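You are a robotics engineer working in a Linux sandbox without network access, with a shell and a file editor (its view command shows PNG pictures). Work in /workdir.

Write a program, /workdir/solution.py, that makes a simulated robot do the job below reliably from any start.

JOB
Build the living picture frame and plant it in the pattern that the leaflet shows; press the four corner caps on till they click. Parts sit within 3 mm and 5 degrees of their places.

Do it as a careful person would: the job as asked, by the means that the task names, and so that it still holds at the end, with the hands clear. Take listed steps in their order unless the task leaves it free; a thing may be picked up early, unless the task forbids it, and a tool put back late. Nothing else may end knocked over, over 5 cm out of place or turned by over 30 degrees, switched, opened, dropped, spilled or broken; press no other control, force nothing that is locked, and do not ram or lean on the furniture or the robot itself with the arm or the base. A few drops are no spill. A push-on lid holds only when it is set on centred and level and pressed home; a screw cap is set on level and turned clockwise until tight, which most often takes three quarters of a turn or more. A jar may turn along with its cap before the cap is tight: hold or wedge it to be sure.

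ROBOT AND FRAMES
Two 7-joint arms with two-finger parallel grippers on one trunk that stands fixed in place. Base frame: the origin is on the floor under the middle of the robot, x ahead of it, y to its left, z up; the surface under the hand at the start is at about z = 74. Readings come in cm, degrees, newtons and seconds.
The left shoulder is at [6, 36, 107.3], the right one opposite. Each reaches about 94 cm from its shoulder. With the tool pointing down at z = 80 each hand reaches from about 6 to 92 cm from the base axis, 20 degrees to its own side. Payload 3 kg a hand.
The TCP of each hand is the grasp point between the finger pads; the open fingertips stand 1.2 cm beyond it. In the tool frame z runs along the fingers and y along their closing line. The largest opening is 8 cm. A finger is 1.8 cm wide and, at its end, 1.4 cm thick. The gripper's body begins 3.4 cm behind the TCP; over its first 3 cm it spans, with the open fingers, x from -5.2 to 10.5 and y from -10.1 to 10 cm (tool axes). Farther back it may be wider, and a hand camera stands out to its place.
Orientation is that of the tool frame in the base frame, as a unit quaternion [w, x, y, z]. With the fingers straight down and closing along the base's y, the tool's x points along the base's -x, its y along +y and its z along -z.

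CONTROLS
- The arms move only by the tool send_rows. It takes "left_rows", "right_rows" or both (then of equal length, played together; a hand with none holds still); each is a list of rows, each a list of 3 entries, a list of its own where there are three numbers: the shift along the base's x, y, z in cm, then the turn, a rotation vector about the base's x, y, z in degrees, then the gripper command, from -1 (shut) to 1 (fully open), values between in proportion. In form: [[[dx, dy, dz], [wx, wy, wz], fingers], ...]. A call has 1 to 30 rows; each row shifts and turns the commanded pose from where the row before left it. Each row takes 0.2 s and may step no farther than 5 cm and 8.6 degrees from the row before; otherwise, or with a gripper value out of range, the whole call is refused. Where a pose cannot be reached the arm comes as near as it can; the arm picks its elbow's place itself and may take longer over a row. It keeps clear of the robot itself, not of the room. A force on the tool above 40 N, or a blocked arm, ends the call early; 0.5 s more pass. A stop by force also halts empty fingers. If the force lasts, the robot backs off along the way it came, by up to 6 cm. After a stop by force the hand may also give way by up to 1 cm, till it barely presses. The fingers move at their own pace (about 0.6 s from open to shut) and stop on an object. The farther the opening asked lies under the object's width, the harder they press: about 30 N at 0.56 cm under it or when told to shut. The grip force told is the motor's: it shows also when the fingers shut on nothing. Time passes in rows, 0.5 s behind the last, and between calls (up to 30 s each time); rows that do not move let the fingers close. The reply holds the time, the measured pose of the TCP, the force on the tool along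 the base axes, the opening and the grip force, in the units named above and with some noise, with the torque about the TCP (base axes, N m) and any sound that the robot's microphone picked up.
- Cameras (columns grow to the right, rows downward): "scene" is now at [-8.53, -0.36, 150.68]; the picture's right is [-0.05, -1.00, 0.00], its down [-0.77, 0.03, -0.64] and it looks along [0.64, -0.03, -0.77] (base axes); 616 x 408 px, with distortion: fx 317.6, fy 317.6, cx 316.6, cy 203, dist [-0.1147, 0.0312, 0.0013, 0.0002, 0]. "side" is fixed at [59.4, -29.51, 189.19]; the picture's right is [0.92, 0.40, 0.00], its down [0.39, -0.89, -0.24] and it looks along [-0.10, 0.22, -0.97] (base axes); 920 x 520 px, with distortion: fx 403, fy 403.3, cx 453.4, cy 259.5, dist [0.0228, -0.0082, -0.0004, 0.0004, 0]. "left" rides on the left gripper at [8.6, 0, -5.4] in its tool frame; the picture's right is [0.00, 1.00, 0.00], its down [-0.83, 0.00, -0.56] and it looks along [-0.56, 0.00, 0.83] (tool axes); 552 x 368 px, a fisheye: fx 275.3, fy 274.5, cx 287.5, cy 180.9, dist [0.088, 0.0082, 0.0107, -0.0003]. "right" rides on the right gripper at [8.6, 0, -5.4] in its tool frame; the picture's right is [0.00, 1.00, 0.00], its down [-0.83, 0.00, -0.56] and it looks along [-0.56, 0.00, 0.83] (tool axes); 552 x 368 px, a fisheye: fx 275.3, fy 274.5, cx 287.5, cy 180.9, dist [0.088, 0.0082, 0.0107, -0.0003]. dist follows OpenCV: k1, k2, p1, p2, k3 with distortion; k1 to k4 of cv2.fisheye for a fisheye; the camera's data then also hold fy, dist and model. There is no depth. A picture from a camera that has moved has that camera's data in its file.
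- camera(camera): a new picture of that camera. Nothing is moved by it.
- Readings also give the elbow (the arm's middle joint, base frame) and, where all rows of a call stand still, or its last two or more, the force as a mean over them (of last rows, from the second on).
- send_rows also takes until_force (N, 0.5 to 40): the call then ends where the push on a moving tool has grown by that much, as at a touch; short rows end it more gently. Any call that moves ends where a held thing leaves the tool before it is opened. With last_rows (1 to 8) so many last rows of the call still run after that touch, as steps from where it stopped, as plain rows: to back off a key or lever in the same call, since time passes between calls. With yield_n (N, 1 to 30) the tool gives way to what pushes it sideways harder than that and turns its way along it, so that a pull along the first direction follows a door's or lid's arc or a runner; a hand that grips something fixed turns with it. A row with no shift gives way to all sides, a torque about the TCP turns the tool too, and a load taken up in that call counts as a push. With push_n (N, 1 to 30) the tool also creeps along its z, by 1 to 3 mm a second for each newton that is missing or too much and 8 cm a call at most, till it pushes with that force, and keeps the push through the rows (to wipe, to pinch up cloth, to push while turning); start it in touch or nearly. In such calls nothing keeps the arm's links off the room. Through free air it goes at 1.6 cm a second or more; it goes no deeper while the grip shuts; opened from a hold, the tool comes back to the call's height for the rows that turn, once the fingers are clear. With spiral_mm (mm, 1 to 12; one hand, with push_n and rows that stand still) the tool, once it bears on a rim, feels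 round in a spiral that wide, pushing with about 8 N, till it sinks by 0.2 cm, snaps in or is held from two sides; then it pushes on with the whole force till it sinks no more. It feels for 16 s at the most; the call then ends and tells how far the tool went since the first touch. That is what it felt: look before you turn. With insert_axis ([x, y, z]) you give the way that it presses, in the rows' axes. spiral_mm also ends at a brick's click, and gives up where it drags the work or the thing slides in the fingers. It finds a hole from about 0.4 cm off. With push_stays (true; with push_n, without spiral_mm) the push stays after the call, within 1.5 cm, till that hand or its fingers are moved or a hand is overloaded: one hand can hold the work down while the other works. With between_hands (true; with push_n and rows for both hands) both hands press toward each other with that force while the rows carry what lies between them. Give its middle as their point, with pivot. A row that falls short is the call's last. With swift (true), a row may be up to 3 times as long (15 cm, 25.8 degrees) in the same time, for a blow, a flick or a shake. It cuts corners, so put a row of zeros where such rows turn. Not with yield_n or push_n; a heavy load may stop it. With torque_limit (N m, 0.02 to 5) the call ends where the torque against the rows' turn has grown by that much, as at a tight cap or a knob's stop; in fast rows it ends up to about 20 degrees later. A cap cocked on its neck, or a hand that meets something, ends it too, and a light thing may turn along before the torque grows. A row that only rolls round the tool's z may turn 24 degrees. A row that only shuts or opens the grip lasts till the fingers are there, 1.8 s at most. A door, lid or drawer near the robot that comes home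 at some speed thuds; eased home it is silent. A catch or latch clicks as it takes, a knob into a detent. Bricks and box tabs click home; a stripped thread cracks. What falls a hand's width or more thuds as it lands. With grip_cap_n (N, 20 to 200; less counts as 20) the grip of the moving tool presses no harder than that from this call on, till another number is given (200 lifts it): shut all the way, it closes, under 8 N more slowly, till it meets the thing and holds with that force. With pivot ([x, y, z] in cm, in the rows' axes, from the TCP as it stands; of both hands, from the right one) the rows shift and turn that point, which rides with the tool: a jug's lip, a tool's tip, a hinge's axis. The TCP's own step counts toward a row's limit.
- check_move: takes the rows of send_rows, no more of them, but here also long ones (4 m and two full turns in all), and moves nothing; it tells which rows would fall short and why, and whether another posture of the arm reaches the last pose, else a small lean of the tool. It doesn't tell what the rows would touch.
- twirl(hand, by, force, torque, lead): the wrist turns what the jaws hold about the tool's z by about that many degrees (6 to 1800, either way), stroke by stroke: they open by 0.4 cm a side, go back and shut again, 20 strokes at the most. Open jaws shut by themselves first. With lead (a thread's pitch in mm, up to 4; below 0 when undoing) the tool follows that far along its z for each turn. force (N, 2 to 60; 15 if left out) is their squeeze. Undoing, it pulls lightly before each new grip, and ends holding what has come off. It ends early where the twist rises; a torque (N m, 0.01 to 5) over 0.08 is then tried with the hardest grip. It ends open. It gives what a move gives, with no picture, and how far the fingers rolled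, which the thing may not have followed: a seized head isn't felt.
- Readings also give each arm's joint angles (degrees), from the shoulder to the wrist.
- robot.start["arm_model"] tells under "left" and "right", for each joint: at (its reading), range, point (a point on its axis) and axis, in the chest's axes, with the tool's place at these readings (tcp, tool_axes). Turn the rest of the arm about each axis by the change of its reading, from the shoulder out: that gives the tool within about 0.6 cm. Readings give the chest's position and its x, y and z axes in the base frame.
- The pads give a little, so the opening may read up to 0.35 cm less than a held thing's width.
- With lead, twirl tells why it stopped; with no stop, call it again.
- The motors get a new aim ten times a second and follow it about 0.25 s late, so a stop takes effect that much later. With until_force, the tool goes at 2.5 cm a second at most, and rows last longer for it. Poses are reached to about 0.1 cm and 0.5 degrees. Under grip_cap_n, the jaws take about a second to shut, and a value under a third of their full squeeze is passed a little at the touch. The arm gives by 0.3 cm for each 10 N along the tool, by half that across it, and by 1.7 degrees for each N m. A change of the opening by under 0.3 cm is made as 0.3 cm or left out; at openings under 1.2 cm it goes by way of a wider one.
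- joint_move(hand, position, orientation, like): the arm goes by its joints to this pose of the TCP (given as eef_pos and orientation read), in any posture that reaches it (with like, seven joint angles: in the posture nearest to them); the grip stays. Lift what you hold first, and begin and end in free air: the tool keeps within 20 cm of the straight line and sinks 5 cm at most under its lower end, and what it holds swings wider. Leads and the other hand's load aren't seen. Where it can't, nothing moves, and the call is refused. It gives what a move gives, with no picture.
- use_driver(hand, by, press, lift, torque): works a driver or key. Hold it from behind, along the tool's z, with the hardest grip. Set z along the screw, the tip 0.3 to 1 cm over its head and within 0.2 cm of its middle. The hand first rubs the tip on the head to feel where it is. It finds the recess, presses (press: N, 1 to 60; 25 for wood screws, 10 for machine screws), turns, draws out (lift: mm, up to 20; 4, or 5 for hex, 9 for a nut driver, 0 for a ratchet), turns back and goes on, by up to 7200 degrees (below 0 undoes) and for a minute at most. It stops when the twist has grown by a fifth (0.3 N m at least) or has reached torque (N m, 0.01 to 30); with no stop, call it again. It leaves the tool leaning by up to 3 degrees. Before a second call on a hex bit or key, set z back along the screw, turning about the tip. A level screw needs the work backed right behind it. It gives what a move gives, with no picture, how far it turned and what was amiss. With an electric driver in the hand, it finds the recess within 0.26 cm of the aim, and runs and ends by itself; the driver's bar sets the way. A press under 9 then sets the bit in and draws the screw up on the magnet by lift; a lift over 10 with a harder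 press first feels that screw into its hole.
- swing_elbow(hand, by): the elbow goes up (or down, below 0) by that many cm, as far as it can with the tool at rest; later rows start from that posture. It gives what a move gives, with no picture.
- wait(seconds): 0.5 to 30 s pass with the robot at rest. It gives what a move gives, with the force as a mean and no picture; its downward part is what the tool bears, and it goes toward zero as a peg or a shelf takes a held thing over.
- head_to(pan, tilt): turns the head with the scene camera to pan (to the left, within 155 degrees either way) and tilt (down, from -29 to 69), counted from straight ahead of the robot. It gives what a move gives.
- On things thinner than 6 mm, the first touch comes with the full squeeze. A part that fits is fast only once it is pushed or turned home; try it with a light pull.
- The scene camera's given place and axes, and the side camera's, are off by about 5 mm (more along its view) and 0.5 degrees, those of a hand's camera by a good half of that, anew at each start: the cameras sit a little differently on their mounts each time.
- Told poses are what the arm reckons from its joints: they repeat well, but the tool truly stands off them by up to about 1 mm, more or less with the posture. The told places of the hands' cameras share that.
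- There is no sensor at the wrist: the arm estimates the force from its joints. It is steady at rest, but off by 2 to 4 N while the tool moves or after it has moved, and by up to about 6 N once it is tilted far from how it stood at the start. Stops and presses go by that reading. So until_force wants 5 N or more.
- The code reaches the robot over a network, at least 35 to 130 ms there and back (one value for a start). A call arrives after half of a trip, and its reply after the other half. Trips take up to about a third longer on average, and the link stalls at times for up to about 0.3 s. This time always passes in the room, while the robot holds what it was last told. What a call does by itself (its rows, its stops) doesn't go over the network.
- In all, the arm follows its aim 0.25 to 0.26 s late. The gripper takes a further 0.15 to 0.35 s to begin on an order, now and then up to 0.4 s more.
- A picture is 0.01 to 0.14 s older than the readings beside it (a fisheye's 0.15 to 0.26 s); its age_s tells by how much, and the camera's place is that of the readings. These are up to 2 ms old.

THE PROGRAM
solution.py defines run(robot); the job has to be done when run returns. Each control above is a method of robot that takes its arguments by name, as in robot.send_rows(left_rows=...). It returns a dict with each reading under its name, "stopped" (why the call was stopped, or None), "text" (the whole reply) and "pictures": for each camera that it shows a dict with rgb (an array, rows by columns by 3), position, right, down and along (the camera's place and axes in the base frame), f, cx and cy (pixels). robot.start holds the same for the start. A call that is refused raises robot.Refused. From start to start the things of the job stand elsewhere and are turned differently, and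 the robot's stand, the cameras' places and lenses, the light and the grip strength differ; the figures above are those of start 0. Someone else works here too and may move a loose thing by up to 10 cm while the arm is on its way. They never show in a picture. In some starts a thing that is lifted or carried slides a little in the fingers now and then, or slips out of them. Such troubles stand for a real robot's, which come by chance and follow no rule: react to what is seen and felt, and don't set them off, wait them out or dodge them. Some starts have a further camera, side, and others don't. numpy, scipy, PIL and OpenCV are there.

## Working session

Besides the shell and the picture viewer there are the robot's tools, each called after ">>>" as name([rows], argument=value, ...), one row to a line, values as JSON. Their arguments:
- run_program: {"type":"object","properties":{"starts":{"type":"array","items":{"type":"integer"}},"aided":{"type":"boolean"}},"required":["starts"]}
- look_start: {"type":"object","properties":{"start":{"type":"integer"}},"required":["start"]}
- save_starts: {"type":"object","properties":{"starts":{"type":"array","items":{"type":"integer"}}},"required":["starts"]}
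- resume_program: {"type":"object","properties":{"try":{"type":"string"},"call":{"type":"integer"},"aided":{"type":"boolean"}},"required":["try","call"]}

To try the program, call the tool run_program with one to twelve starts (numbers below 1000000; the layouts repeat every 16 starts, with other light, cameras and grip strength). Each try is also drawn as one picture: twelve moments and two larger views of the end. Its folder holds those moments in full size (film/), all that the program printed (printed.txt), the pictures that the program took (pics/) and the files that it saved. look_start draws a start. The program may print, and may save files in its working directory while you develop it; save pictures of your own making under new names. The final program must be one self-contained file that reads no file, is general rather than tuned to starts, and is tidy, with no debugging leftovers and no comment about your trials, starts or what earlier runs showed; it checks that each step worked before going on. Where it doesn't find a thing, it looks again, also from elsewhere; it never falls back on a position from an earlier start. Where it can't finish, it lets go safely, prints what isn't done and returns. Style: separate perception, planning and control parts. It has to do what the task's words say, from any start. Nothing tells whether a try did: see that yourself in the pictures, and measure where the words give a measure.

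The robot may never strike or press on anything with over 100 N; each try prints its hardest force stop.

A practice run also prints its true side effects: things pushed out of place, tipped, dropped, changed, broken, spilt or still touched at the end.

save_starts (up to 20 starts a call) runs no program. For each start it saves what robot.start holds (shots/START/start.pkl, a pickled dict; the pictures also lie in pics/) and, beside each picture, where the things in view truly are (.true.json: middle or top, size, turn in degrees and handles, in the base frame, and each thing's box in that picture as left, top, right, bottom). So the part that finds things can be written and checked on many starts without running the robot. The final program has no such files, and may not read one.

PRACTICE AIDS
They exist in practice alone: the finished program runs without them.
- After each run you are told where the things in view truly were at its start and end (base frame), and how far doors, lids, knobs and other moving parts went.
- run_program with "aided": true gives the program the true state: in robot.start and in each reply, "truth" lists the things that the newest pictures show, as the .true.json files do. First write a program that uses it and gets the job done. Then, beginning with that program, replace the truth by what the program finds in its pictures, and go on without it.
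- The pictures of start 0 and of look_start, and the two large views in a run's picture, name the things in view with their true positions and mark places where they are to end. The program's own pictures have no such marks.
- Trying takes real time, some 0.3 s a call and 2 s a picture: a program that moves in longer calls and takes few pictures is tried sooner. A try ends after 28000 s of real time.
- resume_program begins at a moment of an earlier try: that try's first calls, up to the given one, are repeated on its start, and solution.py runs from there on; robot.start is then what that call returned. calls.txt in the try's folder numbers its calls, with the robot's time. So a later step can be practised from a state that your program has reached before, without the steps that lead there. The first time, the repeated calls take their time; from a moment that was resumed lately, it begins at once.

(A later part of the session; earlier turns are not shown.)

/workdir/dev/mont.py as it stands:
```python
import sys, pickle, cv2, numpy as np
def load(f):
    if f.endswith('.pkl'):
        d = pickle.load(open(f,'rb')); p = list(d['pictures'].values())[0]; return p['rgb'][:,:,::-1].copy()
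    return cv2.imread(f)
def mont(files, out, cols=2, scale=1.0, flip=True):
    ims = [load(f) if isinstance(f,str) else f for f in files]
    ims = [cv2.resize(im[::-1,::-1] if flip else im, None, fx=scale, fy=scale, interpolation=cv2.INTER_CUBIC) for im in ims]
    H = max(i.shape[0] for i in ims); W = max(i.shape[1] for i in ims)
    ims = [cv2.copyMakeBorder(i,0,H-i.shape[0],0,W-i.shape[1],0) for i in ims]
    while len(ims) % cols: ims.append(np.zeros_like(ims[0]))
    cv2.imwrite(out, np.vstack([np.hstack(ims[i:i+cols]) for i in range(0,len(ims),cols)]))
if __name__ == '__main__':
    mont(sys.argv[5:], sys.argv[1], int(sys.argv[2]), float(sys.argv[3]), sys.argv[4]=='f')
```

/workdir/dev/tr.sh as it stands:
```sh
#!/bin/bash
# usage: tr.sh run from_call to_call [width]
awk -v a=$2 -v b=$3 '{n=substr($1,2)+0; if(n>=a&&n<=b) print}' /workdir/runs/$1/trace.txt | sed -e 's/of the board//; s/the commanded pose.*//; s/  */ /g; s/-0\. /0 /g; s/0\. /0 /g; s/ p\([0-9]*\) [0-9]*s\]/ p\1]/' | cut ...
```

```bash
cd /workdir; for r in 189 190 195 318 313; do echo == $r; dev/tr.sh 044_start$r 0 1000 190 | grep -E 'PLAN|Mishap|search|!!|track|hold' | grep -B3 -A3 -E 'Mishap.*cap|PLAN.*None$' | cut -c1-190; done; dev/tr.sh 044_start302 196 243 150
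```

```text
== 189
[179 p37] hold 1.96
[202 p41] PLAN 3.5s cap [72.7, -32.0, 75.7] t0 -> cap at x 6.4, y 12.2 r c1.3 o4.0 k0 g[-0.0, -0.0, 0.8] yaw -8>44 tilt 0>0
[205 p42] track True [-0.08 0.08 0 0.01 -0.01 0.33] sup 0.92
[210 p42] Mishap: the fingers did not close on the cap.
[226 p46] search 2.1s dropped [] new ['cap [72.0, -41.6, 75.7] t0'] missing [] MB 281
[226 p46] PLAN 3.4s cap [72.0, -41.6, 75.7] t0 -> cap at x 6.4, y 12.2 r c1.3 o4.0 k0 g[-0.0, 0.0, 0.8] yaw -2>44 tilt 0>0
[229 p47] track True [ 0.06 0.02 0 0 -0.01 0.07] sup 0.92
== 190
[202 p39] hold 1.97
[237 p44] PLAN 1.6s cap [83.8, -40.6, 75.7] t0 -> cap at x 6.4, y 12.2 r c4.3 o4.0 k0 g[-0.0, 0.0, 0.9] yaw -4>30 tilt 20>20
[241 p45] track True [-0.01 0.01 0 0 -0.01 0.22] sup 0.99
[246 p45] Mishap: the fingers did not close on the cap.
[261 p49] search 1.8s dropped [] new ['cap [89.5, -39.7, 75.7] t0'] missing [] MB 279
[261 p49] PLAN 1.4s cap [86.4, -35.4, 75.7] t0 -> cap at x 6.4, y 12.2 r c4.5 o4.0 k0 g[-0.0, 0.0, 0.9] yaw 5>30 tilt 20>20
[265 p50] track True [-0.01 0.03 0 0 -0.01 0.37] sup 0.98
== 195
[196 p39] hold 1.98
[225 p43] PLAN 3.7s cap [59.7, -39.5, 75.7] t0 -> cap at x 6.4, y 12.2 r c1.5 o4.0 k0 g[-0.2, 0.1, 0.8] yaw 2>45 tilt 0>0
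[229 p44] track True [ 0.04 0.01 0 0 0 -0.09] sup 0.94
[234 p44] Mishap: the fingers did not close on the cap.
[249 p48] search 2.4s dropped [] new ['cap [65.2, -38.2, 75.7] t0'] missing [] MB 275
[249 p48] PLAN 3.4s cap [65.2, -38.2, 75.7] t0 -> cap at x 6.4, y 12.2 r c1.5 o4.0 k0 g[0.2, 0.1, 0.8] yaw -7>45 tilt 0>0
[252 p49] track True [ 0.02 -0.04 0 0 0 0.31] sup 0.92
== 318
[307 p51] !! ['heard: snap'] None
[311 p51] PLAN 1.5s cap [51.0, -45.5, 74.9] t90 -> None r c8.8 o4.0 k0 g[-0.0, -0.9, 0.2] yaw -89>90 tilt 10>50
[314 p52] track True [ 0.05 0 0.31 0 -0.3 0 ] sup 0.90
[314 p52] Mishap: the cap lies otherwise than planned for.
[316 p52] PLAN 4.3s cap [51.0, -45.2, 74.9] t90 -> None r c12.5 o4.0 k0 g[-0.0, -1.2, -0.1] yaw -89>90 tilt 10>50
[321 p53] track True [ 0 0 0 0 -0.55 0 ] sup 0.86
[326 p53] hold 1.60
== 313
[342 p62] track True [ 0.01 -0.03 0 -0.01 0 0.57] sup 0.97
[347 p62] hold 1.70
[360 p63] !! ['heard: snap'] None
[364 p63] PLAN 8.2s None
[377 p67] search 2.6s dropped [] new ['cap [52.2, -45.6, 74.8] t0'] missing [] MB 277
[390 p71] search 0.5s dropped [] new [] missing [] MB 277
[390 p71] PLAN 1.0s cap [52.2, -45.6, 74.8] t0 -> cap at x -6.4, y -12.2 r c1.7 o4.0 k0 g[-0.2, -0.1, 0.8] yaw 59>15 tilt 0>0
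[198 p39] elbow right 54.6 54.6
[199 p39] elbow right 54.6 54.6
[201 p39] unwind right 4.5
[205 p40] held [-0.09 0.02 -0.04 0.09 0.36 0.24] sup 0.89
[206 p40] elbow left 42.5 13.4
[209 p41] held [-0.02 0.01 -0.01 0.04 -0.11 0.04] sup 0.90
[209 p41] board [-0.01 0.08 -0.03] 0.92 [ 0.03 -0.05 -0.01]
[213 p41] lined [-0.04 0.01] [-0.37 -0.12 -0.06]
[214 p41] rise 2.39 [ 0 -0.02] F [ 0.3 -0.2 -0.1]
[216 p42] held [ 0.02 0.01 0.01 -0.01 0.24 -0.07] sup 0.95
[218 p42] rise 1.24 [ 0.02 -0.08] F [-0.5 -0.7 0.4]
[223 p42] rise 1.12 [ 0.31 -0.12] F [-0.5 -0.1 0.4]
[228 p42] rise 1.14 [ 0.12 -0.2 ] F [0.2 0 0.1]
[230 p43] held [-0.01 0.02 -0.06 0.01 -5.29 -0.03] sup 0.84
[236 p44] board [0.04 0 0.08] 0.94 [ 0.02 0.03 -0.04]
[236 p44] examine False 1 [-0.03 -0.02 1.24] [1.24 2.85]
[239 p45] examine False 2 [-0.01 0.01 1.3 ] [1.3 3.43]
[242 p46] examine False 3 [-0.01 0.01 1.2 ] [1.2 2.33]
[242 p46] Mishap: the short side at x 0.0, y -12.3 does not sit in its place.
```

```bash
cd /workdir; cat src/45_find.py
```

```text
# ======================================================================
# Perception: finding the parts
# ======================================================================

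VOXEL = 0.4
FOUND = 0.55                      # the least support for a part that is taken as found
SURE = 0.68                       # and for one that no other kind of part could account for
THERE = 0.62                      # the least agreement for one that is expected
LOOSE = (1, 1, 1, 12, 12, 12)     # spreads of a part's pose: in any attitude,
RESTING = (1, 1, 0.05, 0.3, 0.3, 8)  # and flat on the ground


@dataclass(eq=False)
class Part:
    kind: Kind
    pose: np.ndarray
    plant: str = ""
    portrait: tuple = ()    # the last view of it before it was taken, and its pose then

    @property
    def boxes(self):
        return self.kind.solid.moved(self.pose)

    @property
    def place(self):
        return self.pose[:3, 3]

    @property
    def tilt(self):
        return self.lean_to(np.eye(4))

    def lean_to(self, pose):
        """The angle between the part's upward axis and that of another pose."""
        return angle_between(self.pose[:3, 2], pose[:3, 2])


def boxes_of(parts):
    return Boxes.union(part.boxes for part in parts)


def grounded(bench, kind, poses):
    poses = poses.copy()
    poses[..., 2, 3] = bench.ground(poses[..., :3, 3]) + kind.depth(poses)
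    return poses


def laid_flat(bench, kind, pose):
    """The nearest pose that lies flat on the ground."""
    upward = max([*pose[:3, :3].T, *-pose[:3, :3].T], key=lambda axis: axis[2])
    return grounded(bench, kind, turned_in_place(pose, swing(upward, Z)))


def levelled(bench, kind, pose):
    """The pose flat on the ground that this one is close to, or None."""
    flat, points = laid_flat(bench, kind, pose), kind.edges[:, 0]
    return flat if np.linalg.norm(carry(flat, points) - carry(pose, points), axis=1).max() < 0.85 else None


class Hull:
    """A block of space, carved by several views down to where parts may be."""

    def __init__(self, bench, views, low, high):
        self.bench, self.views, self.low = bench, views, np.r_[low, bench.level - 2.4]
        self.shape = np.ceil(np.r_[np.subtract(high, low), 10.5] / VOXEL).astype(int)
        self.points = (np.indices(self.shape).reshape(3, -1).T * VOXEL + self.low).astype(np.float32)
        self.above = self.points[:, 2] > bench.ground(self.points) - VOXEL / 2
        blocks = np.array_split(self.points, 16)
        self.lookups = [np.concatenate([self.pixels_of(view, block) for block in blocks]) for view in views]
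        self.seen = sum((lookup >= 0).astype(np.float32) for lookup in self.lookups)

    def pixels_of(self, view, points):
        """The index of the pixel that shows each point, or -1."""
        pixels = view.project(points)
        framed = view.frames(pixels)
        lookup = np.where(framed, np.round(pixels) @ (1, view.rgb.shape[1]), 0).astype(np.int32)
        clear = framed & view.unobstructed.ravel()[lookup] & ~self.bench.screen.hide(view.pose[:3, 3], points)
        return np.where(clear, lookup, -1)

    def poll(self, vote):
        """For each point, the mean over the views of a vote that is given per pixel."""
        total = sum(np.append(vote(view), 0).astype(np.float32)[lookup]
                    for view, lookup in zip(self.views, self.lookups))
        return np.clip(total / np.maximum(self.seen, 2), -1, 1) * self.above

    def blurred(self, values, width):
        return uniform_filter(np.maximum(values, 0).reshape(self.shape), round(width / VOXEL)).ravel()

    def evidence(self, kind, known):
        """Near 1 where the views show this material unexplained, and below 0 where they see past."""
        alike = boxes_of(part for part in known if part.kind.materials == kind.materials)
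        if kind.materials == BOARD.materials:
            alike += BOARD.body.moved(self.bench.board) + self.bench.stands
        explained = alike.grown(0.1) + self.bench.screen
        return self.poll(lambda view: view.material(*kind.materials) * ~view.silhouette(explained)
                         - 2 * view.material(*BACKGROUND))

    def rate(self, evidence, kind, poses):
        """How well the evidence fills the part's body at each pose and ends round it."""
        points, weights = probes(kind)
        cells = np.clip(np.round((carry(poses, points) - self.low) / VOXEL).astype(int), 0, self.shape - 1)
        values = evidence.reshape(self.shape)[cells[..., 0], cells[..., 1], cells[..., 2]]
        return np.where(weights > 0, values, np.maximum(values, 0)) @ weights

    def propose(self, kind, known, random):
        """A few distinct poses that suit the evidence."""
        evidence = self.evidence(kind, known)
        seeds = np.flatnonzero(evidence > 0.3)
        seeds = seeds[~boxes_of(known).grown(0.3).contain(self.points[seeds])]
        if not len(seeds):
            return []
        count, odds = int(2000 * kind.half[0]), evidence[seeds].astype(float) ** 3
        places = self.points[random.choice(seeds, count, p=odds / odds.sum())]
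        rest, aloft = random.integers(len(kind.rests), size=count), random.random(count) < 0.4
        leans = aloft * random.normal(size=count) * 350 / (7 + kind.half[0])
        attitudes = turn(Z, random.uniform(0, 360, count)) @ turn(Y, leans) @ kind.rests[rest]
        poses = make_pose(attitudes[:, :3, :3], places)
        poses[~aloft] = grounded(self.bench, kind, poses[~aloft])
        rating = np.concatenate([self.rate(evidence, kind, block) for block in np.array_split(poses, count // 1000)])
        proposals = []
        for _ in range(12):
            best = rating.argmax()
            proposals.append(self.improve(evidence, kind, poses[best], random))
            near = np.linalg.norm(poses[:, :3, 3] - poses[best, :3, 3], axis=1) < 1.0 + 0.15 * kind.half[0]
            rating[near & (rest == rest[best])] = -np.inf
        proposals.sort(key=lambda entry: -entry[0])
        return [pose for value, pose in proposals[:6] if value > max(0.1, proposals[0][0] - 0.3)]

    def propose_under_leaves(self, plant, known, random):
        """Poses in any attitude for a plug that is caught on the frame, from where its leaves show."""
        soil = self.poll(lambda view: 2.5 * view.material("soil") + 1.5 * view.material(plant) - 1.5)
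        leaves = self.poll(lambda view: 1.5 * view.material(plant) - 0.5)
        near = np.flatnonzero(BOARD.body.grown((4, 4, 12)).moved(self.bench.board).contain(self.points))
        soil[near[boxes_of(known).grown(-0.2).contain(self.points[near])]] = -1
        free = near[~boxes_of(known).grown(0.3).contain(self.points[near])]
        crowns = self.blurred(leaves * np.isin(np.arange(len(leaves)), free), 2.0)
        attitudes = Rotation.from_quat(random.normal(size=(3000, 4))).as_matrix()
        poses = make_pose(attitudes, self.points[crowns.argmax()]) @ shift(0, 0, -CROWN_HEIGHT)
        rating, proposals = self.rate(soil, PLUG, poses), []
        while len(proposals) < 48 and crowns.max() > 0.15:
            proposals.append(poses[rating.argmax()])
            turns = rotation_vector((inverse(proposals[-1] @ PLUG.twins)[:, None] @ poses).reshape(-1, 4, 4))
            rating[(np.linalg.norm(turns, axis=1).reshape(PLUG.symmetry, -1) < 22).any(0)] = -np.inf
        return proposals

    def improve(self, evidence, kind, pose, random):
        reach = np.r_[0.3 + 0.06 * kind.half[0], 0.35, 0.35, 4, 20 / (2 + kind.half[0]), 40 / (2 + kind.half[0])]
        for scale in np.geomspace(1.3, 0.3, 8):
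            steps = random.normal(size=(80, 6)) * reach * scale * (random.random((80, 6)) < 0.6)
            steps[0] = 0
            trials = pose @ small_motion(steps)
            rating = self.rate(evidence, kind, trials)
            pose = trials[rating.argmax()]
        return rating.max(), pose


@cache
def probes(kind):
    """Points in and just round a part's body, weighted for and against."""
    points = np.random.default_rng(0).uniform(-1, 1, (4000, 3)) * (kind.half + 1.0)
    count = int(30 + 5 * kind.half[0])
    inside = points[kind.body.grown(-0.15).contain(points)][:count]
    around = points[kind.body.grown(1.0).contain(points) & ~kind.solid.grown(0.35).contain(points)][:count]
    return np.r_[inside, around], np.r_[np.full(len(inside), 1 / len(inside)), np.full(len(around), -0.7 / len(around))]


def best_views(kind, pose, views, blockers):
    """The views that show most of a part, and largest."""
    points = carry(pose, kind.edges[::5, 0])
    merit = np.array([view.shows(points, blockers).mean() / distance(view.pose, pose) for view in views])
    return [views[index] for index in np.argsort(-merit)[:5] if merit[index] > 0.25 * merit.max()]


def refine(bench, kind, guess, views, blockers):
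    """The support and the pose of a part near the guess; flat on the ground where the pictures allow that."""
    pose = fit_pose(kind, guess, views, LOOSE, (8, 5, 4), (3, 2), blockers)
    score, flat = support(kind, pose, views, blockers), levelled(bench, kind, pose)
    if flat is not None:
        flat = fit_pose(kind, flat, views, RESTING, (), (3, 2, 1.5), blockers)
        nearly_flat_cap = kind is CAP and angle_between(pose[:3, 2], flat[:3, 2]) < 15
        flat_score = support(kind, flat, views, blockers) + 0.04
        if nearly_flat_cap:
            return max(score, flat_score), flat
        if flat_score > score:
            return flat_score, flat
    return score, pose


def look_alikes(bench, kind, pose):
    """Other poses at about the same place, which a fit cannot reach by small steps."""
    if kind.is_slat:
        lift = shift(0, 0, (pose - grounded(bench, kind, pose))[2, 3])
        rolled = [lift @ grounded(bench, kind, pose @ turn(X, angle)) for angle in (90, 180, 270)]
        return rolled + [pose @ shift(along, 0, 0) for along in (-0.8, 0.8)]
    attitudes = [turn(Z, yaw) for yaw in range(0, 360 // kind.symmetry, 30)]
    if kind is CAP:
        attitudes += [turn(X, 180)] + [turn(Z, yaw) @ turn(X, 90) for yaw in range(0, 360, 30)]
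    return [pose @ turn(X, 180)] + [grounded(bench, kind, shift(pose[:3, 3]) @ attitude) for attitude in attitudes]


def right_way_round(kind, pose, views, blockers):
    """The pose; a cap's is turned over if the views show its hole, a dark spot, at the other end."""
    evidence = 0.0
    for view, end in itertools.product(views, (-1, 1) if kind is CAP else ()):
        face, normal = pose @ shift(0, 0, 0.72 * end), end * pose[:3, 2]
        if unit((view.pose - face)[:3, 3]) @ normal > 0.35 and view.shows(face[None, :3, 3], blockers)[0]:
            rings = carry(face, np.concatenate([circle(radius, 0, 0, 0) for radius in (0.15, 0.58)]))
            middle, rim = np.log(sample(view.sharp, view.project(rings)).mean(1) + 8).reshape(2, -1)
            evidence += end * (np.percentile(rim, 25) - middle.mean() - 0.16 - 0.35 * max(normal[2], 0))
    return pose @ turn(X, 180) if evidence > 0 else pose


def best_fit(hull, kind, guesses, known):
    """The best part near one of the guesses that leaves the known ones room: its support, pose, views and blockers."""
    bodies, fits = Boxes.union(part.kind.body.moved(part.pose) for part in known), [(0.0, None, [], Boxes())]
    for guess in guesses:
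        blockers = (boxes_of(known) + hull.bench.screen).near(guess[:3, 3], 25)
        if views := best_views(kind, guess, hull.views, blockers):
            score, pose = refine(hull.bench, kind, guess, views, blockers)
            if kind.body.clearance(bodies, pose[None])[0] > -0.5:
                fits.append((score, pose, views, blockers))
    return max(fits, key=lambda fit: fit[0])


def find_part(hull, kind, known, least, random):
    """One more part of this kind beyond the known ones, with at least this support; or None."""
    score, pose, views, blockers = best_fit(hull, kind, hull.propose(kind, known, random), known)
    if views:
        rivals = [refine(hull.bench, kind, guess, views, blockers) for guess in look_alikes(hull.bench, kind, pose)]
        score, pose = max([(score, pose), *rivals], key=lambda fit: fit[0])
    return Part(kind, right_way_round(kind, pose, views, blockers)) if score > least else None


def find_caught_plug(hull, plant, known, random):
    """A plug with this plant that lies on the frame in any attitude, or None."""
    score, pose, _, _ = best_fit(hull, PLUG, hull.propose_under_leaves(plant, known, random), known)
    return Part(PLUG, pose, plant) if score > FOUND else None


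def speck_drift(plug, before, after):
    """By how many pixels the specks in a held plug's soil have moved between two pictures of the hand's camera."""
    soil = after.silhouette(PLUG.body.grown(-0.2).moved(plug.pose)) & after.unobstructed
    first, second = before.specks(), after.specks()
    spots = cv2.goodFeaturesToTrack(first, 40, 0.02, 6, mask=cv2.erode(np.uint8(soil), np.ones((9, 9))))
    if spots is None:
        return np.inf
    matches = [cv2.matchTemplate(cv2.getRectSubPix(second, (31, 31), spot), cv2.getRectSubPix(first, (15, 15), spot),
                                 cv2.TM_CCOEFF_NORMED) for spot in spots[:, 0].tolist()]
    return np.median([np.hypot(*np.subtract(np.unravel_index(match.argmax(), match.shape), 8)) for match in matches])


def landing_error(plug, view, seat):
    """How far a plug is shifted and turned against its seat, from the specks in its soil; 0 if none match."""
    (before, pose), top, step, play = plug.portrait, shift(0, 0, PLUG.half[2]), 0.04, 12
    grid = plane_grid(pose @ top, 1.8, 1.8, step)
    bare = np.uint8(before.shows(grid.reshape(-1, 3), PLUG.crown.grown(-0.05).moved(pose))).reshape(grid.shape[:2])
    pattern, specks, results = sample(before.specks(), before.project(grid)), view.specks(), [(0.65, 0.0, 0)]
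    for yaw in range(-8, 9, 2):
        grid = plane_grid(seat @ turn(Z, yaw) @ top, 1.8 + play * step, 1.8 + play * step, step)
        match = cv2.matchTemplate(sample(specks, view.project(grid)), pattern, cv2.TM_CCOEFF_NORMED, mask=bare)
        _, likeness, _, spot = cv2.minMaxLoc(np.nan_to_num(match))
        results.append((likeness, step * np.hypot(*np.subtract(spot, play)), abs(yaw)))
    return max(results)[1:]


def leaf_colour(plug, views, blockers):
    points = carry(plug.pose, np.concatenate([circle(0.8, 0, 0, z, 8) for z in (3.0, 3.6)]))
    colours = [sample(view.colours(), view.project(points[view.shows(points, blockers)]))
               for view in best_views(PLUG, plug.pose, views, blockers)]
    return np.median(np.concatenate([[(*GREY, 0)], *colours]), axis=0)
```

```bash
cd /workdir; cat dev/u16.py; cat dev/v1.py; cat dev/sv.py | head -60; grep -h search runs/044_start313/trace.txt | head -3 | cut -c1-900
```

```text
"""re-plan at plan snaps: run:pic"""
from env import *
import sys
class R_:
    def __init__(s,st): s.start=st
def leg(l, part):
    a, b, r = l.tool_at(part), l.goal @ l.grasp, l.arm.reach
    return f'{l.arm.name[0]} w{l.grips.width:.1f} c{l.cost:.1f} o{l.opening:.1f} k{l.skew:.0f} g{l.grasp[:3,3].round(1).tolist()} tilt {angle_between(a[:3,2],-Z):.0f}>{angle_between(b[:3,2],-Z):.0f} goal t{Part(PLUG,l.goal).tilt:.0f}'
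def load(run,pic):
    sc,=[ld for n,c,p,ld in snaps(run,'plan') if p==pic][-1](); rob=R_(read_log(run)[0][2]); return sc,[Arm(rob,'left'),Arm(rob,'right')]
if __name__=='__main__':
  for a in sys.argv[1:]:
    run,pic=a.split(':'); sc,arms=load(run,int(pic)); t0=time.time(); pl=plan_next(sc,arms)
    print(a,None if pl is None else (type(pl).__name__,pl.part.plant,pl.part.kind.name,round(pl.part.tilt),pl.slot is not None,[leg(l,pl.part) for l in getattr(pl,'legs',[])]),'%.0fs'%(time.time()-t0),flush=True)
  import resource; print('MB',resource.getrusage(0).ru_maxrss//1024)
"""v1.py run kind:pic ... -> crops round the part, raw and with the prior pose"""
from env import *
from sv import get
run=sys.argv[1]; ims=[]
for a in sys.argv[2:]:
    kind,pic=a.split(':'); A=get(run,kind,int(pic)); part,view=A[1],A[2]
    half=int(max(30,min(110,275*1.6*part.kind.half[0]/distance(view.pose,part.pose))))
    sc=max(2,int(180/half))
    ims+=[cv2.resize(crop(view,it,part.place,half,sc),(330,330)) for it in ([],[(part.kind,part.pose)])]
    cv2.putText(ims[-2],a,(5,20),0,.6,(255,255,255),2)
mont(ims,'/tmp/a.png',4,1,False)
"""sv.py run:kind:pic ... -> /tmp/a.png, the snapshot's prior pose drawn"""
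from env import *
def get(run,kind,pic):
    return [ld for n,c,p,ld in snaps(run,kind) if p==pic][-1]()
if __name__=='__main__':
  ims=[]
  for a in sys.argv[1:]:
    run,kind,pic=a.split(':'); run=run if '_' in run else '020_start'+run; A=get(run,kind,int(pic)); sc=A[0]
    if kind=='board_in':
        views,board=A[1:3]; un=A[3] if len(A)>3 else Boxes(); bl=boxes_of(p for p in sc.parts if p in sc.loose or not p.kind.is_slat).grown(.25)+un
        im=draw(views[0],[(sc.assembly,board)],2,bl)
    elif kind in('track','track_held'): im=draw(A[2],[(A[1].kind,A[1].pose)],2,sc.blockers(A[1]) if kind=='track' else Boxes())
    elif kind=='examine': im=draw(A[3][-1],[(A[1].kind,A[4]@A[1].pose)],2,sc.blockers(A[2]).grown(-.05))
    else: im=draw(A[2],[(p.kind,p.pose) for p in sc.parts],2)
    im=cv2.resize(im,None,fx=.7,fy=.7,interpolation=cv2.INTER_AREA); cv2.putText(im,a,(5,20),0,.6,(255,255,255),2); ims.append(im)
  ims+=[ims[0]*0]*(len(ims)%2)
  cv2.imwrite('/tmp/a.png',np.vstack([np.hstack(ims[i:i+2]) for i in range(0,len(ims),2)]))
[76 p21 108s] search 15.4s dropped [] new ['long side [70.0, -19.0, 76.9] t0', 'long side [70.0, -24.4, 76.9] t0', 'long divider [56.5, 0.6, 76.8] t0', 'short side [81.6, -45.2, 76.8] t9', 'short side [76.5, -30.0, 77.0] t0', 'short divider [59.5, -31.0, 76.6] t0', 'short divider [59.5, -40.0, 76.6] t0', 'short divider [59.5, -35.5, 76.6] t0', 'cap [91.3, -35.3, 75.7] t0', 'cap [87.8, -29.4, 75.7] t0', 'cap [90.6, -45.8, 74.8] t0', 'cap [52.1, -45.5, 74.9] t90'] missing ['plug'] MB 277
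[76 p21 108s] search 7.7s dropped [] new ['gold plug [83.3, 32.6, 76.5] t0', 'gold plug [73.2, 37.9, 76.5] t0', 'purple plug [76.1, 21.5, 76.4] t0', 'purple plug [73.8, 47.5, 75.5] t0', 'green plug [61.5, 22.5, 76.4] t0', 'blue plug [90.1, 40.5, 76.4] t0', 'green plug [53.6, 41.7, 76.4] t0', 'blue plug [61.8, 44.3, 76.5] t0'] missing [] MB 277
[164 p36 257s] search 2.0s dropped [] new ['short side [76.1, -29.9, 76.9] t0'] missing [] MB 277
```

```bash
cd /workdir; sed -n 1,330p src/60_plan.py
```

```text
# ======================================================================
# Planning
# ======================================================================

HOVER = 6.5             # how far the open hand stays back from a part for the last look
CARRY_LEVEL = 6.8       # of a carried part's lowest point, over the board
PLUG_DROPS = (2.5, 2.9, 3.3)  # the fingers fit neither into a cell nor between plants: a plug is let go from here
LEAST_GAP = 0.1
HANDS_APART = 1.0
FIXES_PER_SLOT = 3
DETOUR = 12.0           # the cost of a move so awkward that it may pay to shift the part first
# The tilts from which a cap or a plug that is let go topples the right way, and what speaks against each.
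TO_ITS_SIDE, TO_ITS_FOOT = {90: 0.0, 100: 0.8, 110: 5.0}, {0: 0.0, 10: 0.8, 20: 1.6, 30: 2.4}


def tool_attitude(yaw, pitch=0.0):
    return turn(Z, yaw) @ turn(Y, pitch) @ POINTING_DOWN


def drawn_back(poses, length=HOVER):
    return poses @ shift(0, 0, -length)


class Reach:
    """What one arm can do, by a simple model in which its elbow stands over the line from shoulder to wrist."""
    UPPER_ARM, FOREARM, WRIST_OFFSET, HAND = 32.7, 39.3, 8.8, 20.7

    def __init__(self, shoulder):
        self.shoulder, self.side = np.asarray(shoulder, float), np.sign(shoulder[1])
        self.setbacks = []      # tool poses that did not work out

    def yaw_and_roll(self, poses):
        """The tool's yaw, counted so that the arm can follow it, and the roll that it asks of the wrist."""
        out = drawn_back(poses, self.HAND)[..., :3, 3] - self.shoulder
        bearing = np.degrees(np.arctan2(out[..., 1], out[..., 0]))
        axes = poses @ POINTING_DOWN.T
        yaw = np.degrees(np.arctan2(axes[..., 1, 0] - axes[..., 0, 1], axes[..., 0, 0] + axes[..., 1, 1]))
        roll = (yaw - bearing + 45 * self.side + 180) % 360 - 180 - 45 * self.side
        return bearing + roll, roll

    def posture(self, poses):
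        """How far the wrist is from the shoulder, how steeply the upper arm rises, and how far the wrist bends down."""
        out, axis = drawn_back(poses, self.HAND)[..., :3, 3] - self.shoulder, poses[..., :3, 2]
        wrist = out - self.WRIST_OFFSET * unit(out - axis * (out * axis).sum(-1, keepdims=True))
        stretch, slope = np.linalg.norm(wrist, axis=-1), 90 - angle_between(wrist, Z)
        at_shoulder = corner_angle(self.UPPER_ARM, stretch, self.FOREARM)
        at_wrist = corner_angle(self.FOREARM, stretch, self.UPPER_ARM)
        dip = np.degrees(np.arctan2(-axis[..., 2], (axis * unit(wrist * (1, 1, 0))).sum(-1)))
        return stretch, slope + at_shoulder, dip + slope - at_wrist - 12

    def strain(self, poses):
        """A cost for each tool pose, endless where the arm cannot take it or its elbow would swing out behind."""
        stretch, rise, bend = self.posture(poses)
        roll, tilt = self.yaw_and_roll(poses)[1], angle_between(poses[..., :3, 2], -Z)
        twist = np.abs(roll + 45 * self.side)
        excesses = ((stretch - np.clip(stretch, 28, 65)) / 3.5, roll / 140, tilt / 25, np.maximum(twist - 120, 0) / 20,
                    np.maximum(rise - 88, 0) / 6, np.minimum(bend - 8, 0) / 12)
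        cost = np.square(excesses).sum(0)
        for setback in self.setbacks:
            cost += 2 * np.exp(-np.square((poses - setback)[..., :3, :] / (0.4, 0.4, 0.4, 2.0)).sum((-2, -1)))
        possible = (stretch > 23.5) & (stretch < 70.8) & (twist < 152) & (tilt < 56) & (rise < 104) & (bend > -25)
        return np.where(possible, cost, np.inf)

    def sweep(self, waypoints):
        """Closely spaced poses along straight lines through the waypoints."""
        yaws = self.yaw_and_roll(np.array(waypoints))[0]
        states = np.array([np.r_[pose[:3, 3], rotation_vector(pose @ inverse(tool_attitude(yaw))), yaw]
                           for pose, yaw in zip(waypoints, yaws)])
        dense = [states[:1]]
        for start, end in zip(states, states[1:]):
            count = int(max(np.linalg.norm((end - start)[:3]), np.linalg.norm((end - start)[3:]) / 3)) + 1
            dense.append(np.linspace(start, end, count + 1)[1:])
        dense = np.concatenate(dense)
        return small_motion(dense[:, :6]) @ tool_attitude(dense[:, 6])


def find_route(reach, start, goal, body, obstacles, inner_x):
    """A free path for the hand and its load: straight, over the top, or round by the robot's side."""
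    top = max(start[2, 3], goal[2, 3])
    for rise, inward in [(None, False), *itertools.product((0, 3, 7), (False, True)), (14, True), (22, False)]:
        via = [] if rise is None else [raised(pose, top + rise - pose[2, 3]) for pose in (start, goal)]
        if inward:
            via[1:1] = [shift(min(inner_x - pose[0, 3], 0), 0, 0) @ pose for pose in via]
        path = reach.sweep([start, *via, goal])
        gaps = body.clearance(obstacles, path, 2.5)
        wanted = np.ones(len(path))     # the gap, which may be less near either end and straight over it
        for end in (0, -1):
            away = path[:, :3, 3] - path[end, :3, 3]
            wanted = np.min([wanted, gaps[end] - 0.15 + np.linalg.norm(away, axis=1) / 4,
                             LEAST_GAP + np.linalg.norm(away[:, :2], axis=1) / 4], axis=0)
        strain = reach.strain(path)
        if (gaps >= wanted).all() and (np.isfinite(strain).all() or not np.isfinite(strain[0])):
            return path
    return None


def carrying_pose(arm, tool, level):
    """The pose over this one at which the load clears everything, even if it should slide and tip in the fingers."""
    corners = arm.load.kind.solid.corners().reshape(-1, 3)
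    held = carry(inverse(arm.grasp), corners)
    sag = min(0.7 + 0.4 * np.abs(held[:, 0]).max(), 6.0)
    poses = [raised(tool, level + CARRY_LEVEL + room - carry(tool, held)[:, 2].min()) for room in (sag, sag / 2, 0)]
    return min(poses, key=lambda pose: max(arm.reach.strain(pose), 6))


def showing_pose(arm, tool, things):
    """A pose near this one at which the hand's camera has the bare mat behind the near end of a held slat."""
    held = carry(inverse(arm.grasp), arm.load.kind.edges[:, 0])
    end = held[held[:, 0] > held[:, 0].max() - 2.2]
    marks = np.concatenate([end + X * slide for slide in (-1, 1)])
    eye, options = CAMERA_MOUNT[:3, 3], []
    for ahead, aside in itertools.product(range(0, 13, 2), (0, -3, 3)):
        pose = shift((ahead * tool[:3, 0] + aside * tool[:3, 1]) * (1, 1, 0)) @ tool
        busy = things.hide(carry(pose, eye), carry(pose, eye + 40 * unit(marks - eye))).mean()
        options.append((6 * busy + 0.05 * (ahead + abs(aside)) + 0.5 * max(arm.reach.strain(pose), 4), pose))
    return min(options, key=lambda option: option[0])[1]


def vantage(reach, target, span, yaw, pitch, obstacles):
    """A tool pose whose camera looks at the target from about this direction and distance, or None."""
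    for extra, turned, lowered in sorted(itertools.product((0, 4, 9), (1, 0.6, 0.2), (0, 10, 20, 30, 40)),
                                         key=lambda change: 2 * change[0] + 50 * (1 - change[1]) + change[2]):
        camera = make_pose((tool_attitude(yaw * turned, pitch - lowered) @ CAMERA_MOUNT)[:3, :3], target)
        pose = drawn_back(camera, span + extra) @ inverse(CAMERA_MOUNT)
        if reach.strain(pose) < 7 and hand_boxes(8.0).clearance(obstacles, pose[None])[0] > 1.5:
            return pose
    return None


@dataclass(eq=False)
class Grips:
    """The ways to hold a part across one of its widths: tool poses in its frame, and what speaks against each."""
    width: float
    tools: np.ndarray
    costs: np.ndarray
    slack: float = 0.0      # for a hold on leaves rather than on flat faces: how much narrower it may turn out


@cache
def grips_of(kind):
    closings = [[Y]] if kind is PLUG else [[Y], [Z, -Z]]
    return [grips_across(kind, axes) for axes in closings]


def grips_across(kind, closings):
    width = 2 * kind.half @ np.abs(closings[0])
    count = int((kind.half[0] - 0.9) / 0.7)
    offsets = 0.7 * np.arange(-count, count + 1) if kind.is_slat else np.arange(-2, 3) * 0.3 * kind.half[0] ** 0.5
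    tools, costs = [], []
    for closing, lean, (rank, bite) in itertools.product(closings, range(0, 360, 10), enumerate(kind.bites)):
        approach = carry(turn(closing, lean), X)
        if abs(approach[0]) > (0.7 if kind.is_slat else 0.0 if closing[2] else 1.0) + 1e-6:
            continue
        surface = np.min(kind.half / np.maximum(np.abs(approach), 1e-6))
        axes = np.array([np.cross(closing, approach), closing, approach]).T
        sideways, reluctance = (X, 0.2) if kind.is_slat else (axes[:, 0], 4.0)
        for offset in offsets:
            tools.append(make_pose(axes, offset * sideways + approach * (bite - FINGERTIP - surface)))
            costs.append(0.5 * rank + reluctance * offset ** 2 / kind.half[0])
    tools, costs = np.array(tools), np.array(costs)
    pads = [plane_grid(shift(0, side * (width / 2 - 0.3), 0.3) @ turn(X, 90), 0.8, 0.8, 0.2).reshape(-1, 3)
            for side in (-1, 1)]
    bearing = kind.bearing or kind.body
    contact = np.min([bearing.contain(carry(tools, pad).reshape(-1, 3)).reshape(len(tools), -1).mean(1)
                      for pad in pads], axis=0)
    near_end = carry(inverse(tools), kind.body.corners().reshape(-1, 3))[..., 0].max(1)
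    costs += 1.0 - contact / contact.max() + 4.0 * (near_end > 8.35) + 0.4 * (kind.is_slat & (near_end < 5))
    keep = (contact > 0.3 * contact.max()) & ((PALM + CAMERA_BODY).clearance(kind.solid, tools) > 0.15)
    return Grips(width, tools[keep], costs[keep])


def seating_grips(kind):
    """The grips for putting a part into its slot. A plug is dropped in, so the hand must not lean much over it."""
    if kind is not PLUG:
        return grips_of(kind)
    (grips,) = grips_of(kind)
    steep = angle_between(grips.tools[:, :3, 2], -Z) < 25
    return [Grips(grips.width, grips.tools[steep], grips.costs[steep])]


def shoulder_grips(bench, cap):
    """Ways to lift a cap that barely shows over the mat's edge, with the lowest corner of the pads."""
    leans = np.arange(-40, 41, 5)
    over_mat = carry(inverse(bench.site), cap.place)[2] + BOARD_THICKNESS
    heights = LEAST_GAP + 0.04 + 0.15 * np.abs(np.sin(np.radians(leans))) - over_mat
    tools = [shift(0, 0, height) @ tool_attitude(0, lean) @ shift(0.75 * np.sign(lean), 0, -FINGERTIP)
             for lean, height in zip(leans, heights)]
    return Grips(2 * CAP.half[1], np.array(tools), np.full(len(tools), 5.0))


def corner_grips():
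    """Ways to lift a plug that lies on its side in the mouth of a cell: by a corner of its soil, past the leaves."""
    corner, bite = turn(Z, 45) @ shift(2.75, 0, 0), shift(0, 0, 0.9 - FINGERTIP)
    tools = [corner @ turn(Z, lean) @ turn(Y, -90) @ turn(Z, roll) @ bite
             for lean in range(-30, 31, 10) for roll in (90, -90)]
    return Grips(2 * PLUG.half[2], np.array(tools), np.full(len(tools), 5.0))


def level_twins(kind, pose):
    """The two of a pose's like attitudes in which fingers that close along its y are most nearly level."""
    return sorted(pose @ kind.twins, key=lambda twin: abs(twin[2, 1]))[:2]


def crown_grips(plug):
    """Ways to lift a plug by its plant, for one so far down in a cell that the fingers cannot get at its soil."""
    ways = itertools.product(range(0, 360, 15), range(-30, 31, 15), range(-20, 21, 10), (0.4, 0.85))
    yaws, leans, rolls, backs = np.array(list(ways)).T
    tools = tool_attitude(yaws, leans) @ turn(X, rolls) @ make_pose(place=np.outer(backs, -Z))
    tools = inverse(level_twins(PLUG, plug.pose)[0]) @ shift(carry(plug.pose, Z * CROWN_HEIGHT)) @ tools
    askew = np.abs(tools[:, 2, 1])
    return Grips(3.7, tools[askew < 0.25], (12 + backs + 6 * askew + np.abs(rolls) / 20)[askew < 0.25], slack=1.0)


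@dataclass(eq=False)
class Leg:
    """One hand's share in moving a part: how it holds the part, and where it takes it."""
    arm: "Arm"
    grasp: np.ndarray
    grips: Grips
    opening: float
    goal: np.ndarray
    cost: float
    skew: float = 0.0

    def tool_at(self, part):
        return part.pose @ turn(X, self.skew) @ self.grasp


def release_opening(kind, width):
    return width + (0.3 if kind is PLUG else 0.9)


def rate_grips(reach, grips, poses, opening, obstacles):
    """For each pose of a part and each grip, what it costs to have the hand there and to come and go."""
    tools = poses[:, None] @ grips.tools
    stages = (tools, drawn_back(tools), raised(tools, HOVER))
    costs, downward = np.full(tools.shape[:2], np.inf), tools[..., 2, 2] < -0.5
    costs[downward] = np.max([reach.strain(stage[downward]) for stage in stages], axis=0)
    near, hand = obstacles.near(poses[:, :3, 3].mean(0), 45), hand_boxes(opening)
    for stage in stages:
        fit = np.isfinite(costs)
        gaps = hand.clearance(near, stage[fit], 1.0)
        costs[fit] += np.where(gaps > LEAST_GAP, 0.25 / (np.abs(gaps) + 0.15) - 0.25 / 1.15, np.inf)
    return costs


def pick_options(arm, part, grips, obstacles):
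    """For each grip: the cost of taking the part so, the twin of its pose that is meant, and the opening.

    A slat at the end of the arm's reach is taken askew; the closing fingers then tip it a little.
    """
    kind = part.kind
    ways = [(0, 2.2, 0.0), (0, 1.3, 0.4), (0, 0.7, 1.2)]
    if kind.is_slat and np.linalg.norm((part.place - arm.reach.shoulder)[:2]) > 76:
        ways += [(skew, 3.0, abs(skew) / 6) for skew in (-20, -14, -8, 8, 14, 20)]
    skews, margins, _ = np.array(ways).T
    eyes = (drawn_back((part.pose @ kind.twins)[:, None] @ grips.tools) @ CAMERA_MOUNT)[..., :3, 3]
    near, marks = obstacles.near(part.place, 20), carry(part.pose, rectangle(*0.7 * kind.half[:2], 0))
    unseen = sum(near.hide(mark, eyes.reshape(-1, 3)) for mark in marks).reshape(eyes.shape[:2])
    costs = np.concatenate([
        rate_grips(arm.reach, grips, part.pose @ turn(X, skew) @ kind.twins, grips.width + margin, obstacles)
        + extra + unseen for skew, margin, extra in ways])
    way, twin = np.divmod(costs.argmin(0), kind.symmetry)
    return costs.min(0) + grips.costs, kind.twins[twin], grips.width + margins[way], skews[way]


def place_options(arm, kind, grips, goals, obstacles):
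    """For each grip: the cost of setting the part down so, and the goal that suits it."""
    poses, extras = map(np.array, zip(*goals))
    costs = rate_grips(arm.reach, grips, poses, release_opening(kind, grips.width), obstacles) + extras[:, None]
    return costs.min(0), poses[costs.argmin(0)]


def plan_direct(arms, part, goals, obstacles, all_grips):
    """The best single leg that takes a part to one of the goals, each a pose with a cost; or None."""
    leg, least = None, np.inf
    for arm, grips in itertools.product(arms, all_grips):
        taking, twins, openings, skews = pick_options(arm, part, grips, obstacles)
        taking += np.maximum(-arm.reach.side * part.place[1], 0) / 6
        for batch in np.array_split(np.argsort(taking), len(taking) // 30 + 1):
            if len(batch := batch[taking[batch] < least]):
                some = replace(grips, tools=grips.tools[batch])
                placing, poses = place_options(arm, part.kind, some, goals, obstacles)
                totals = taking[batch] + placing
                if totals.min() < least:
                    least, best, goal = totals.min(), batch[totals.argmin()], poses[totals.argmin()]
                    leg = Leg(arm, twins[best] @ grips.tools[best], grips, openings[best],
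                              goal @ inverse(twins[best]), least, skews[best])
    return leg


def plan_handover(arms, part, goals, obstacles, meeting):
    """Two legs that roll a slat over by passing it from hand to hand at the meeting point; or None."""
    kind, plans = part.kind, []
    for (giver, taker), (given, taken) in itertools.product((arms, arms[::-1]), itertools.permutations(grips_of(kind))):
        taking, twins, openings, skews = pick_options(giver, part, given, obstacles)
        placing, poses = place_options(taker, kind, taken, goals, obstacles)
        if not (np.isfinite(taking).any() and np.isfinite(placing).any()):
            continue
        opening = taken.width + 2.2
        for yaw, roll in itertools.product(range(0, 360, 45), (45, 135, 225, 315)):
            middle = shift(meeting) @ turn(Z, yaw) @ turn(X, roll)
            costs = []
            for arm, grips, cost in ((giver, given, taking), (taker, taken, placing + taken.costs)):
                tools = middle @ grips.tools
                own_side = drawn_back(tools, Reach.HAND)[:, 1, 3] * arm.reach.side > 4
                costs.append(cost + np.where(own_side, arm.reach.strain(tools), np.inf))
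            seconds = np.flatnonzero(np.isfinite(costs[1]))
            for first in np.argsort(costs[0])[:min(25, np.isfinite(costs[0]).sum()) * bool(len(seconds))]:
                other = hand_boxes(given.width + 2.2).moved(given.tools[first])
                gaps = hand_boxes(opening).clearance(other, taken.tools[seconds], 3.0)
                totals = costs[0][first] + costs[1][seconds] + np.where(gaps > HANDS_APART, 3.0 - gaps, np.inf)
                second, twin = seconds[totals.argmin()], twins[first]
                plans.append([Leg(giver, twin @ given.tools[first], given, openings[first],
                                  middle @ inverse(twin), totals.min(), skews[first]),
                              Leg(taker, twin @ taken.tools[second], taken, opening,
                                  poses[second] @ inverse(twin), 0.0)])
    return min((legs for legs in plans if np.isfinite(legs[0].cost)), key=lambda legs: legs[0].cost, default=None)


def slot_goals(slot, board):
    drops = PLUG_DROPS if slot.kind is PLUG else (0.0,)
    return [(raised(board @ slot.pose @ twin, drop), 0.6 * rank)
            for rank, drop in enumerate(drops) for twin in slot.kind.twins]


def free_spots(scene, part):
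    """Poses of the part upright on free places of the mat, roomy ones near the board and the robot first."""
    bench, kind, obstacles = scene.bench, part.kind, scene.obstacles(part)
    x0, x1, y0, y1 = np.add(bench.mat, (5, -5, 6, -6))
```

```bash
cd /workdir; dev/tr.sh 044_start313 364 470 170 | grep -v -E 'elbow' | head -50; cd dev; python3 u16.py 044_start302:74 044_start302:78 044_start313:63; cat env.py | head -70
```

```text
[364 p63] PLAN 8.2s None
[377 p67] search 2.6s dropped [] new ['cap [52.2, -45.6, 74.8] t0'] missing [] MB 277
[390 p71] board [0 0 -0.01] 0.94 [ 0.2 -0.04 0 ]
[390 p71] among 6.2s [ 0.03 0.04 -0.03]
[390 p71] search 0.5s dropped [] new [] missing [] MB 277
[390 p71] PLAN 1.0s cap [52.2, -45.6, 74.8] t0 -> cap at x -6.4, y -12.2 r c1.7 o4.0 k0 g[-0.2, -0.1, 0.8] yaw 59>15 tilt 0>0
[394 p72] track True [-0.03 0.01 0 0 -0.01 -0.39] sup 0.93
[399 p72] hold 1.68
[404 p73] held [ 0.04 0 1.1 0.08 1.59 -0.02] sup 0.82
[404 p73] board [ 0.3 -0.12 0.37] 0.90 [ 0.23 0 -0.04]
[408 p73] lined [0.01 0.03] [0.11 0.01 0.15]
[409 p73] rise 0.01 [0.1 0.03] F [1.7 0.2 2.6]
[412 p73] !! ['heard: snap'] None
[416 p73] PLAN 1.0s long divider [56.5, 0.6, 76.8] t0 -> long divider at x 0.0, y 0.0 l c0.6 o3.0 k0 g[-3.5, 0.0, 0.9] yaw -90>-90 tilt 0>0
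[421 p74] track True [ 0.19 0.28 0.01 -0.01 -0.08 0.33] sup 0.94
[426 p74] hold 0.76
[431 p75] held [-0.06 0.01 0 0.16 -0.12 0.01] sup 0.82
[434 p76] held [-0.02 0.01 0.01 0.08 -0.19 0.08] sup 0.84
[434 p76] board [-0.07 -0.03 -0.06] 0.94 [ 0.53 -0.13 0.33]
[438 p76] lined [0.01 0.01] [-0.11 -0.01 0.2 ]
[439 p76] rise 0.43 [ 0.11 -0.09] F [0.6 0.2 2.8]
[440 p76] spiral None ["left joints allow a turn about the tool's z of: [170.0, -200.0]", 'the left tool went since the first touch: [-0.51, 0.23, -0.03]']
[447 p77] board [-0.47 0.26 -0.62] 0.95 [ 0.46 -0.16 0.27]
[447 p77] examine True 1 [-0.07 0.09 0 ] [0.12 0.3 ]
[447 p77] PLAN 1.4s short divider [59.5, -35.5, 76.6] t0 -> short divider at x 0.0, y 0.0 r c0.9 o3.0 k0 g[2.1, -0.0, 0.9] yaw -0>-0 tilt 0>0
[451 p78] track True [-0.41 0.22 0.01 -0.03 0.03 0.33] sup 0.98
[456 p78] hold 0.76
[461 p79] held [-0.03 0.02 0 -0.02 -0.18 0.16] sup 0.88
[464 p80] held [-0.01 0.01 0.01 -0.05 -0.03 0.09] sup 0.87
[464 p80] board [ 0.05 0.03 -0.02] 0.79 [0 0.1 -0.35]
[468 p80] lined [0.03 0 ] [-0.3 0.05 0.26]
[469 p80] rise 0.07 [0.01 0.02] F [ 1.8 -0.3 2.5]
044_start302:74 ('Transfer', '', 'cap', 90, False, ['r w1.8 c1.6 o4.0 k0 g[0.0, 0.9, 0.0] tilt 0>0 goal t90']) 7s
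044_start302:78 None 8s
044_start313:63 None 7s
MB 164
import os
os.environ['OMP_NUM_THREADS']='1'; os.environ['OPENBLAS_NUM_THREADS']='1'
import sys, glob, pickle, json, time
sys.path.insert(0,'/workdir/dev')
for _f in sorted(glob.glob('/workdir/src/*.py')): exec(compile(open(_f).read(), _f, 'exec'), globals())
from mont import mont
np.set_printoptions(precision=2, suppress=True, linewidth=190)
def load_view(f, eyes):
    d = pickle.load(open(f,'rb')); h,p = list(d['pictures'].items())[0]
    if h=='scene': return View(p, eyes.setdefault(h,Eye()))
    return View(p, eyes.setdefault(h,Eye()), d['last'][h+'_eef_pos'], d['last'][h+'_grip_width'])
def truth(s): return json.load(open(f'/workdir/shots/{s%16}/pics/000_scene.true.json'))['things']
def true_board(s):
    c=[t for t in truth(s) if t['name']=='long divider'][0]['centre']; return shift(c[0]+15.5,c[1],76.1)
def draw(view, items, scale=2, blockers=None, gamma=0.75):
    im = cv2.resize((255*(view.rgb[:,:,::-1]/255.)**gamma).astype(np.uint8),None,fx=scale,fy=scale,interpolation=cv2.INTER_CUBIC)
    for kind,pose in items:
        t = Trace(kind,pose,view,blockers or Boxes())
        for p,o in zip(t.pixels,t.outline): cv2.circle(im,tuple(np.round((p+.5)*scale-.5).astype(int).tolist()),1,(255,0,255) if o else (255,255,0),-1)
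    return im
def six(p): return np.r_[p[:3,3], rotation_vector(p)]
STARTS=[17,18,19,20,21,25,27,30,31]
def kind_of(name):
    return LONG_SIDE if name=='long frame side' else SHORT_SIDE if name=='short frame side' else LONG_DIVIDER if name=='long divider' else SHORT_DIVIDER if name=='short divider' else PLUG if 'plug' in name else None
def true_parts(s):
    out=[]
    for t in truth(s):
        k=kind_of(t['name'])
        if k is None: continue
        p=shift(t['centre'])@turn(Z,t['yaw'])
        if k is PLUG: p=p@shift(0,0,1.5-t['size'][2]/2)
        out.append((k,p,t['name'],t['tilt']))
    return out
def calibrated(s):
    cal=pickle.load(open('/workdir/dev/cal.pkl','rb')); eyes={'left':Eye(),'right':Eye()}
    eyes['left'].correction=cal[s,'L'][1]; eyes['right'].correction=cal[s,'R'][1]
    eyes['left'].mat_colour=cal[s,'L'][2]; eyes['right'].mat_colour=cal[s,'R'][2]
    return eyes, cal[s,'R'][0]
PAL=dict(mat=(0,90,0),table=(230,230,230),grey=(130,130,130),red=(0,0,255),pale=(0,170,255),soil=(0,0,0),brass=(255,255,0),gold=(0,255,255),green=(100,255,100),blue=(255,80,0),purple=(255,0,200))
def classmap(v): return np.uint8(np.clip(sum(v.material(m)[...,None]*PAL[m] for m in MATERIALS),0,255))
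def DEBUG(*a): pass
def perr(kind,a,b):
    d=inverse(a)@b; ang=min(np.linalg.norm(rotation_vector(d@t)) for t in kind.twins); return np.r_[b[:3,3]-a[:3,3],ang]
def png_view(f, eye, opening):
    d=json.load(open(f[:-3]+'json')); d['rgb']=cv2.imread(f)[:,:,::-1]; v=View(d,eye)
    return View(d,eye,(v.told@inverse(CAMERA_MOUNT))[:3,3],opening)
def crop(view, items, point, half=45, scale=5, blockers=None):
    im=draw(view,items,scale,blockers); c=(view.project(np.asarray(point))*scale).astype(int); h=half*scale
    im=cv2.copyMakeBorder(im,h,h,h,h,0); c=np.clip(c,0,np.array(im.shape[1::-1])-2*h); return im[c[1]:c[1]+2*h,c[0]:c[0]+2*h]
def read_log(run):
    run=run if '/' in run else glob.glob(f'/workdir/runs/{run}*')[-1]
    out=[]; f=open(run+'/log.pkl','rb')
    while True:
        try: out.append(pickle.load(f))
        except EOFError: break
    fs=sorted(glob.glob(run+'/pics/*.png'),key=lambda f:int(os.path.basename(f).split('_')[0])); fs=[f for f in fs if not os.path.basename(f).startswith('000_')]
    for n,(name,kw,r) in enumerate(out):
        for c,p in (r.get('pictures') or {}).items():
            p['file']=run+f'/pics/000_{c}.png' if n==0 else fs.pop(0) if fs else None
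    return out

import io
def snaps(run, name=None):
    """yields (name, call, pic, loader); loader() gives the call's arguments"""
    run='/workdir/runs/'+run; f=open(run+'/snaps.pkl','rb')
    fs=sorted(glob.glob(run+'/pics/*.png'),key=lambda f:int(os.path.basename(f).split('_')[0])); fs=[x for x in fs if not os.path.basename(x).startswith('000_')]
    class U(pickle.Unpickler):
        def persistent_load(s,p):
            if p[0]=='class': return globals()[p[1]]
            if p[0]=='kind': return {k.name:k for k in KINDS+(BOARD,)}[p[1]]
```

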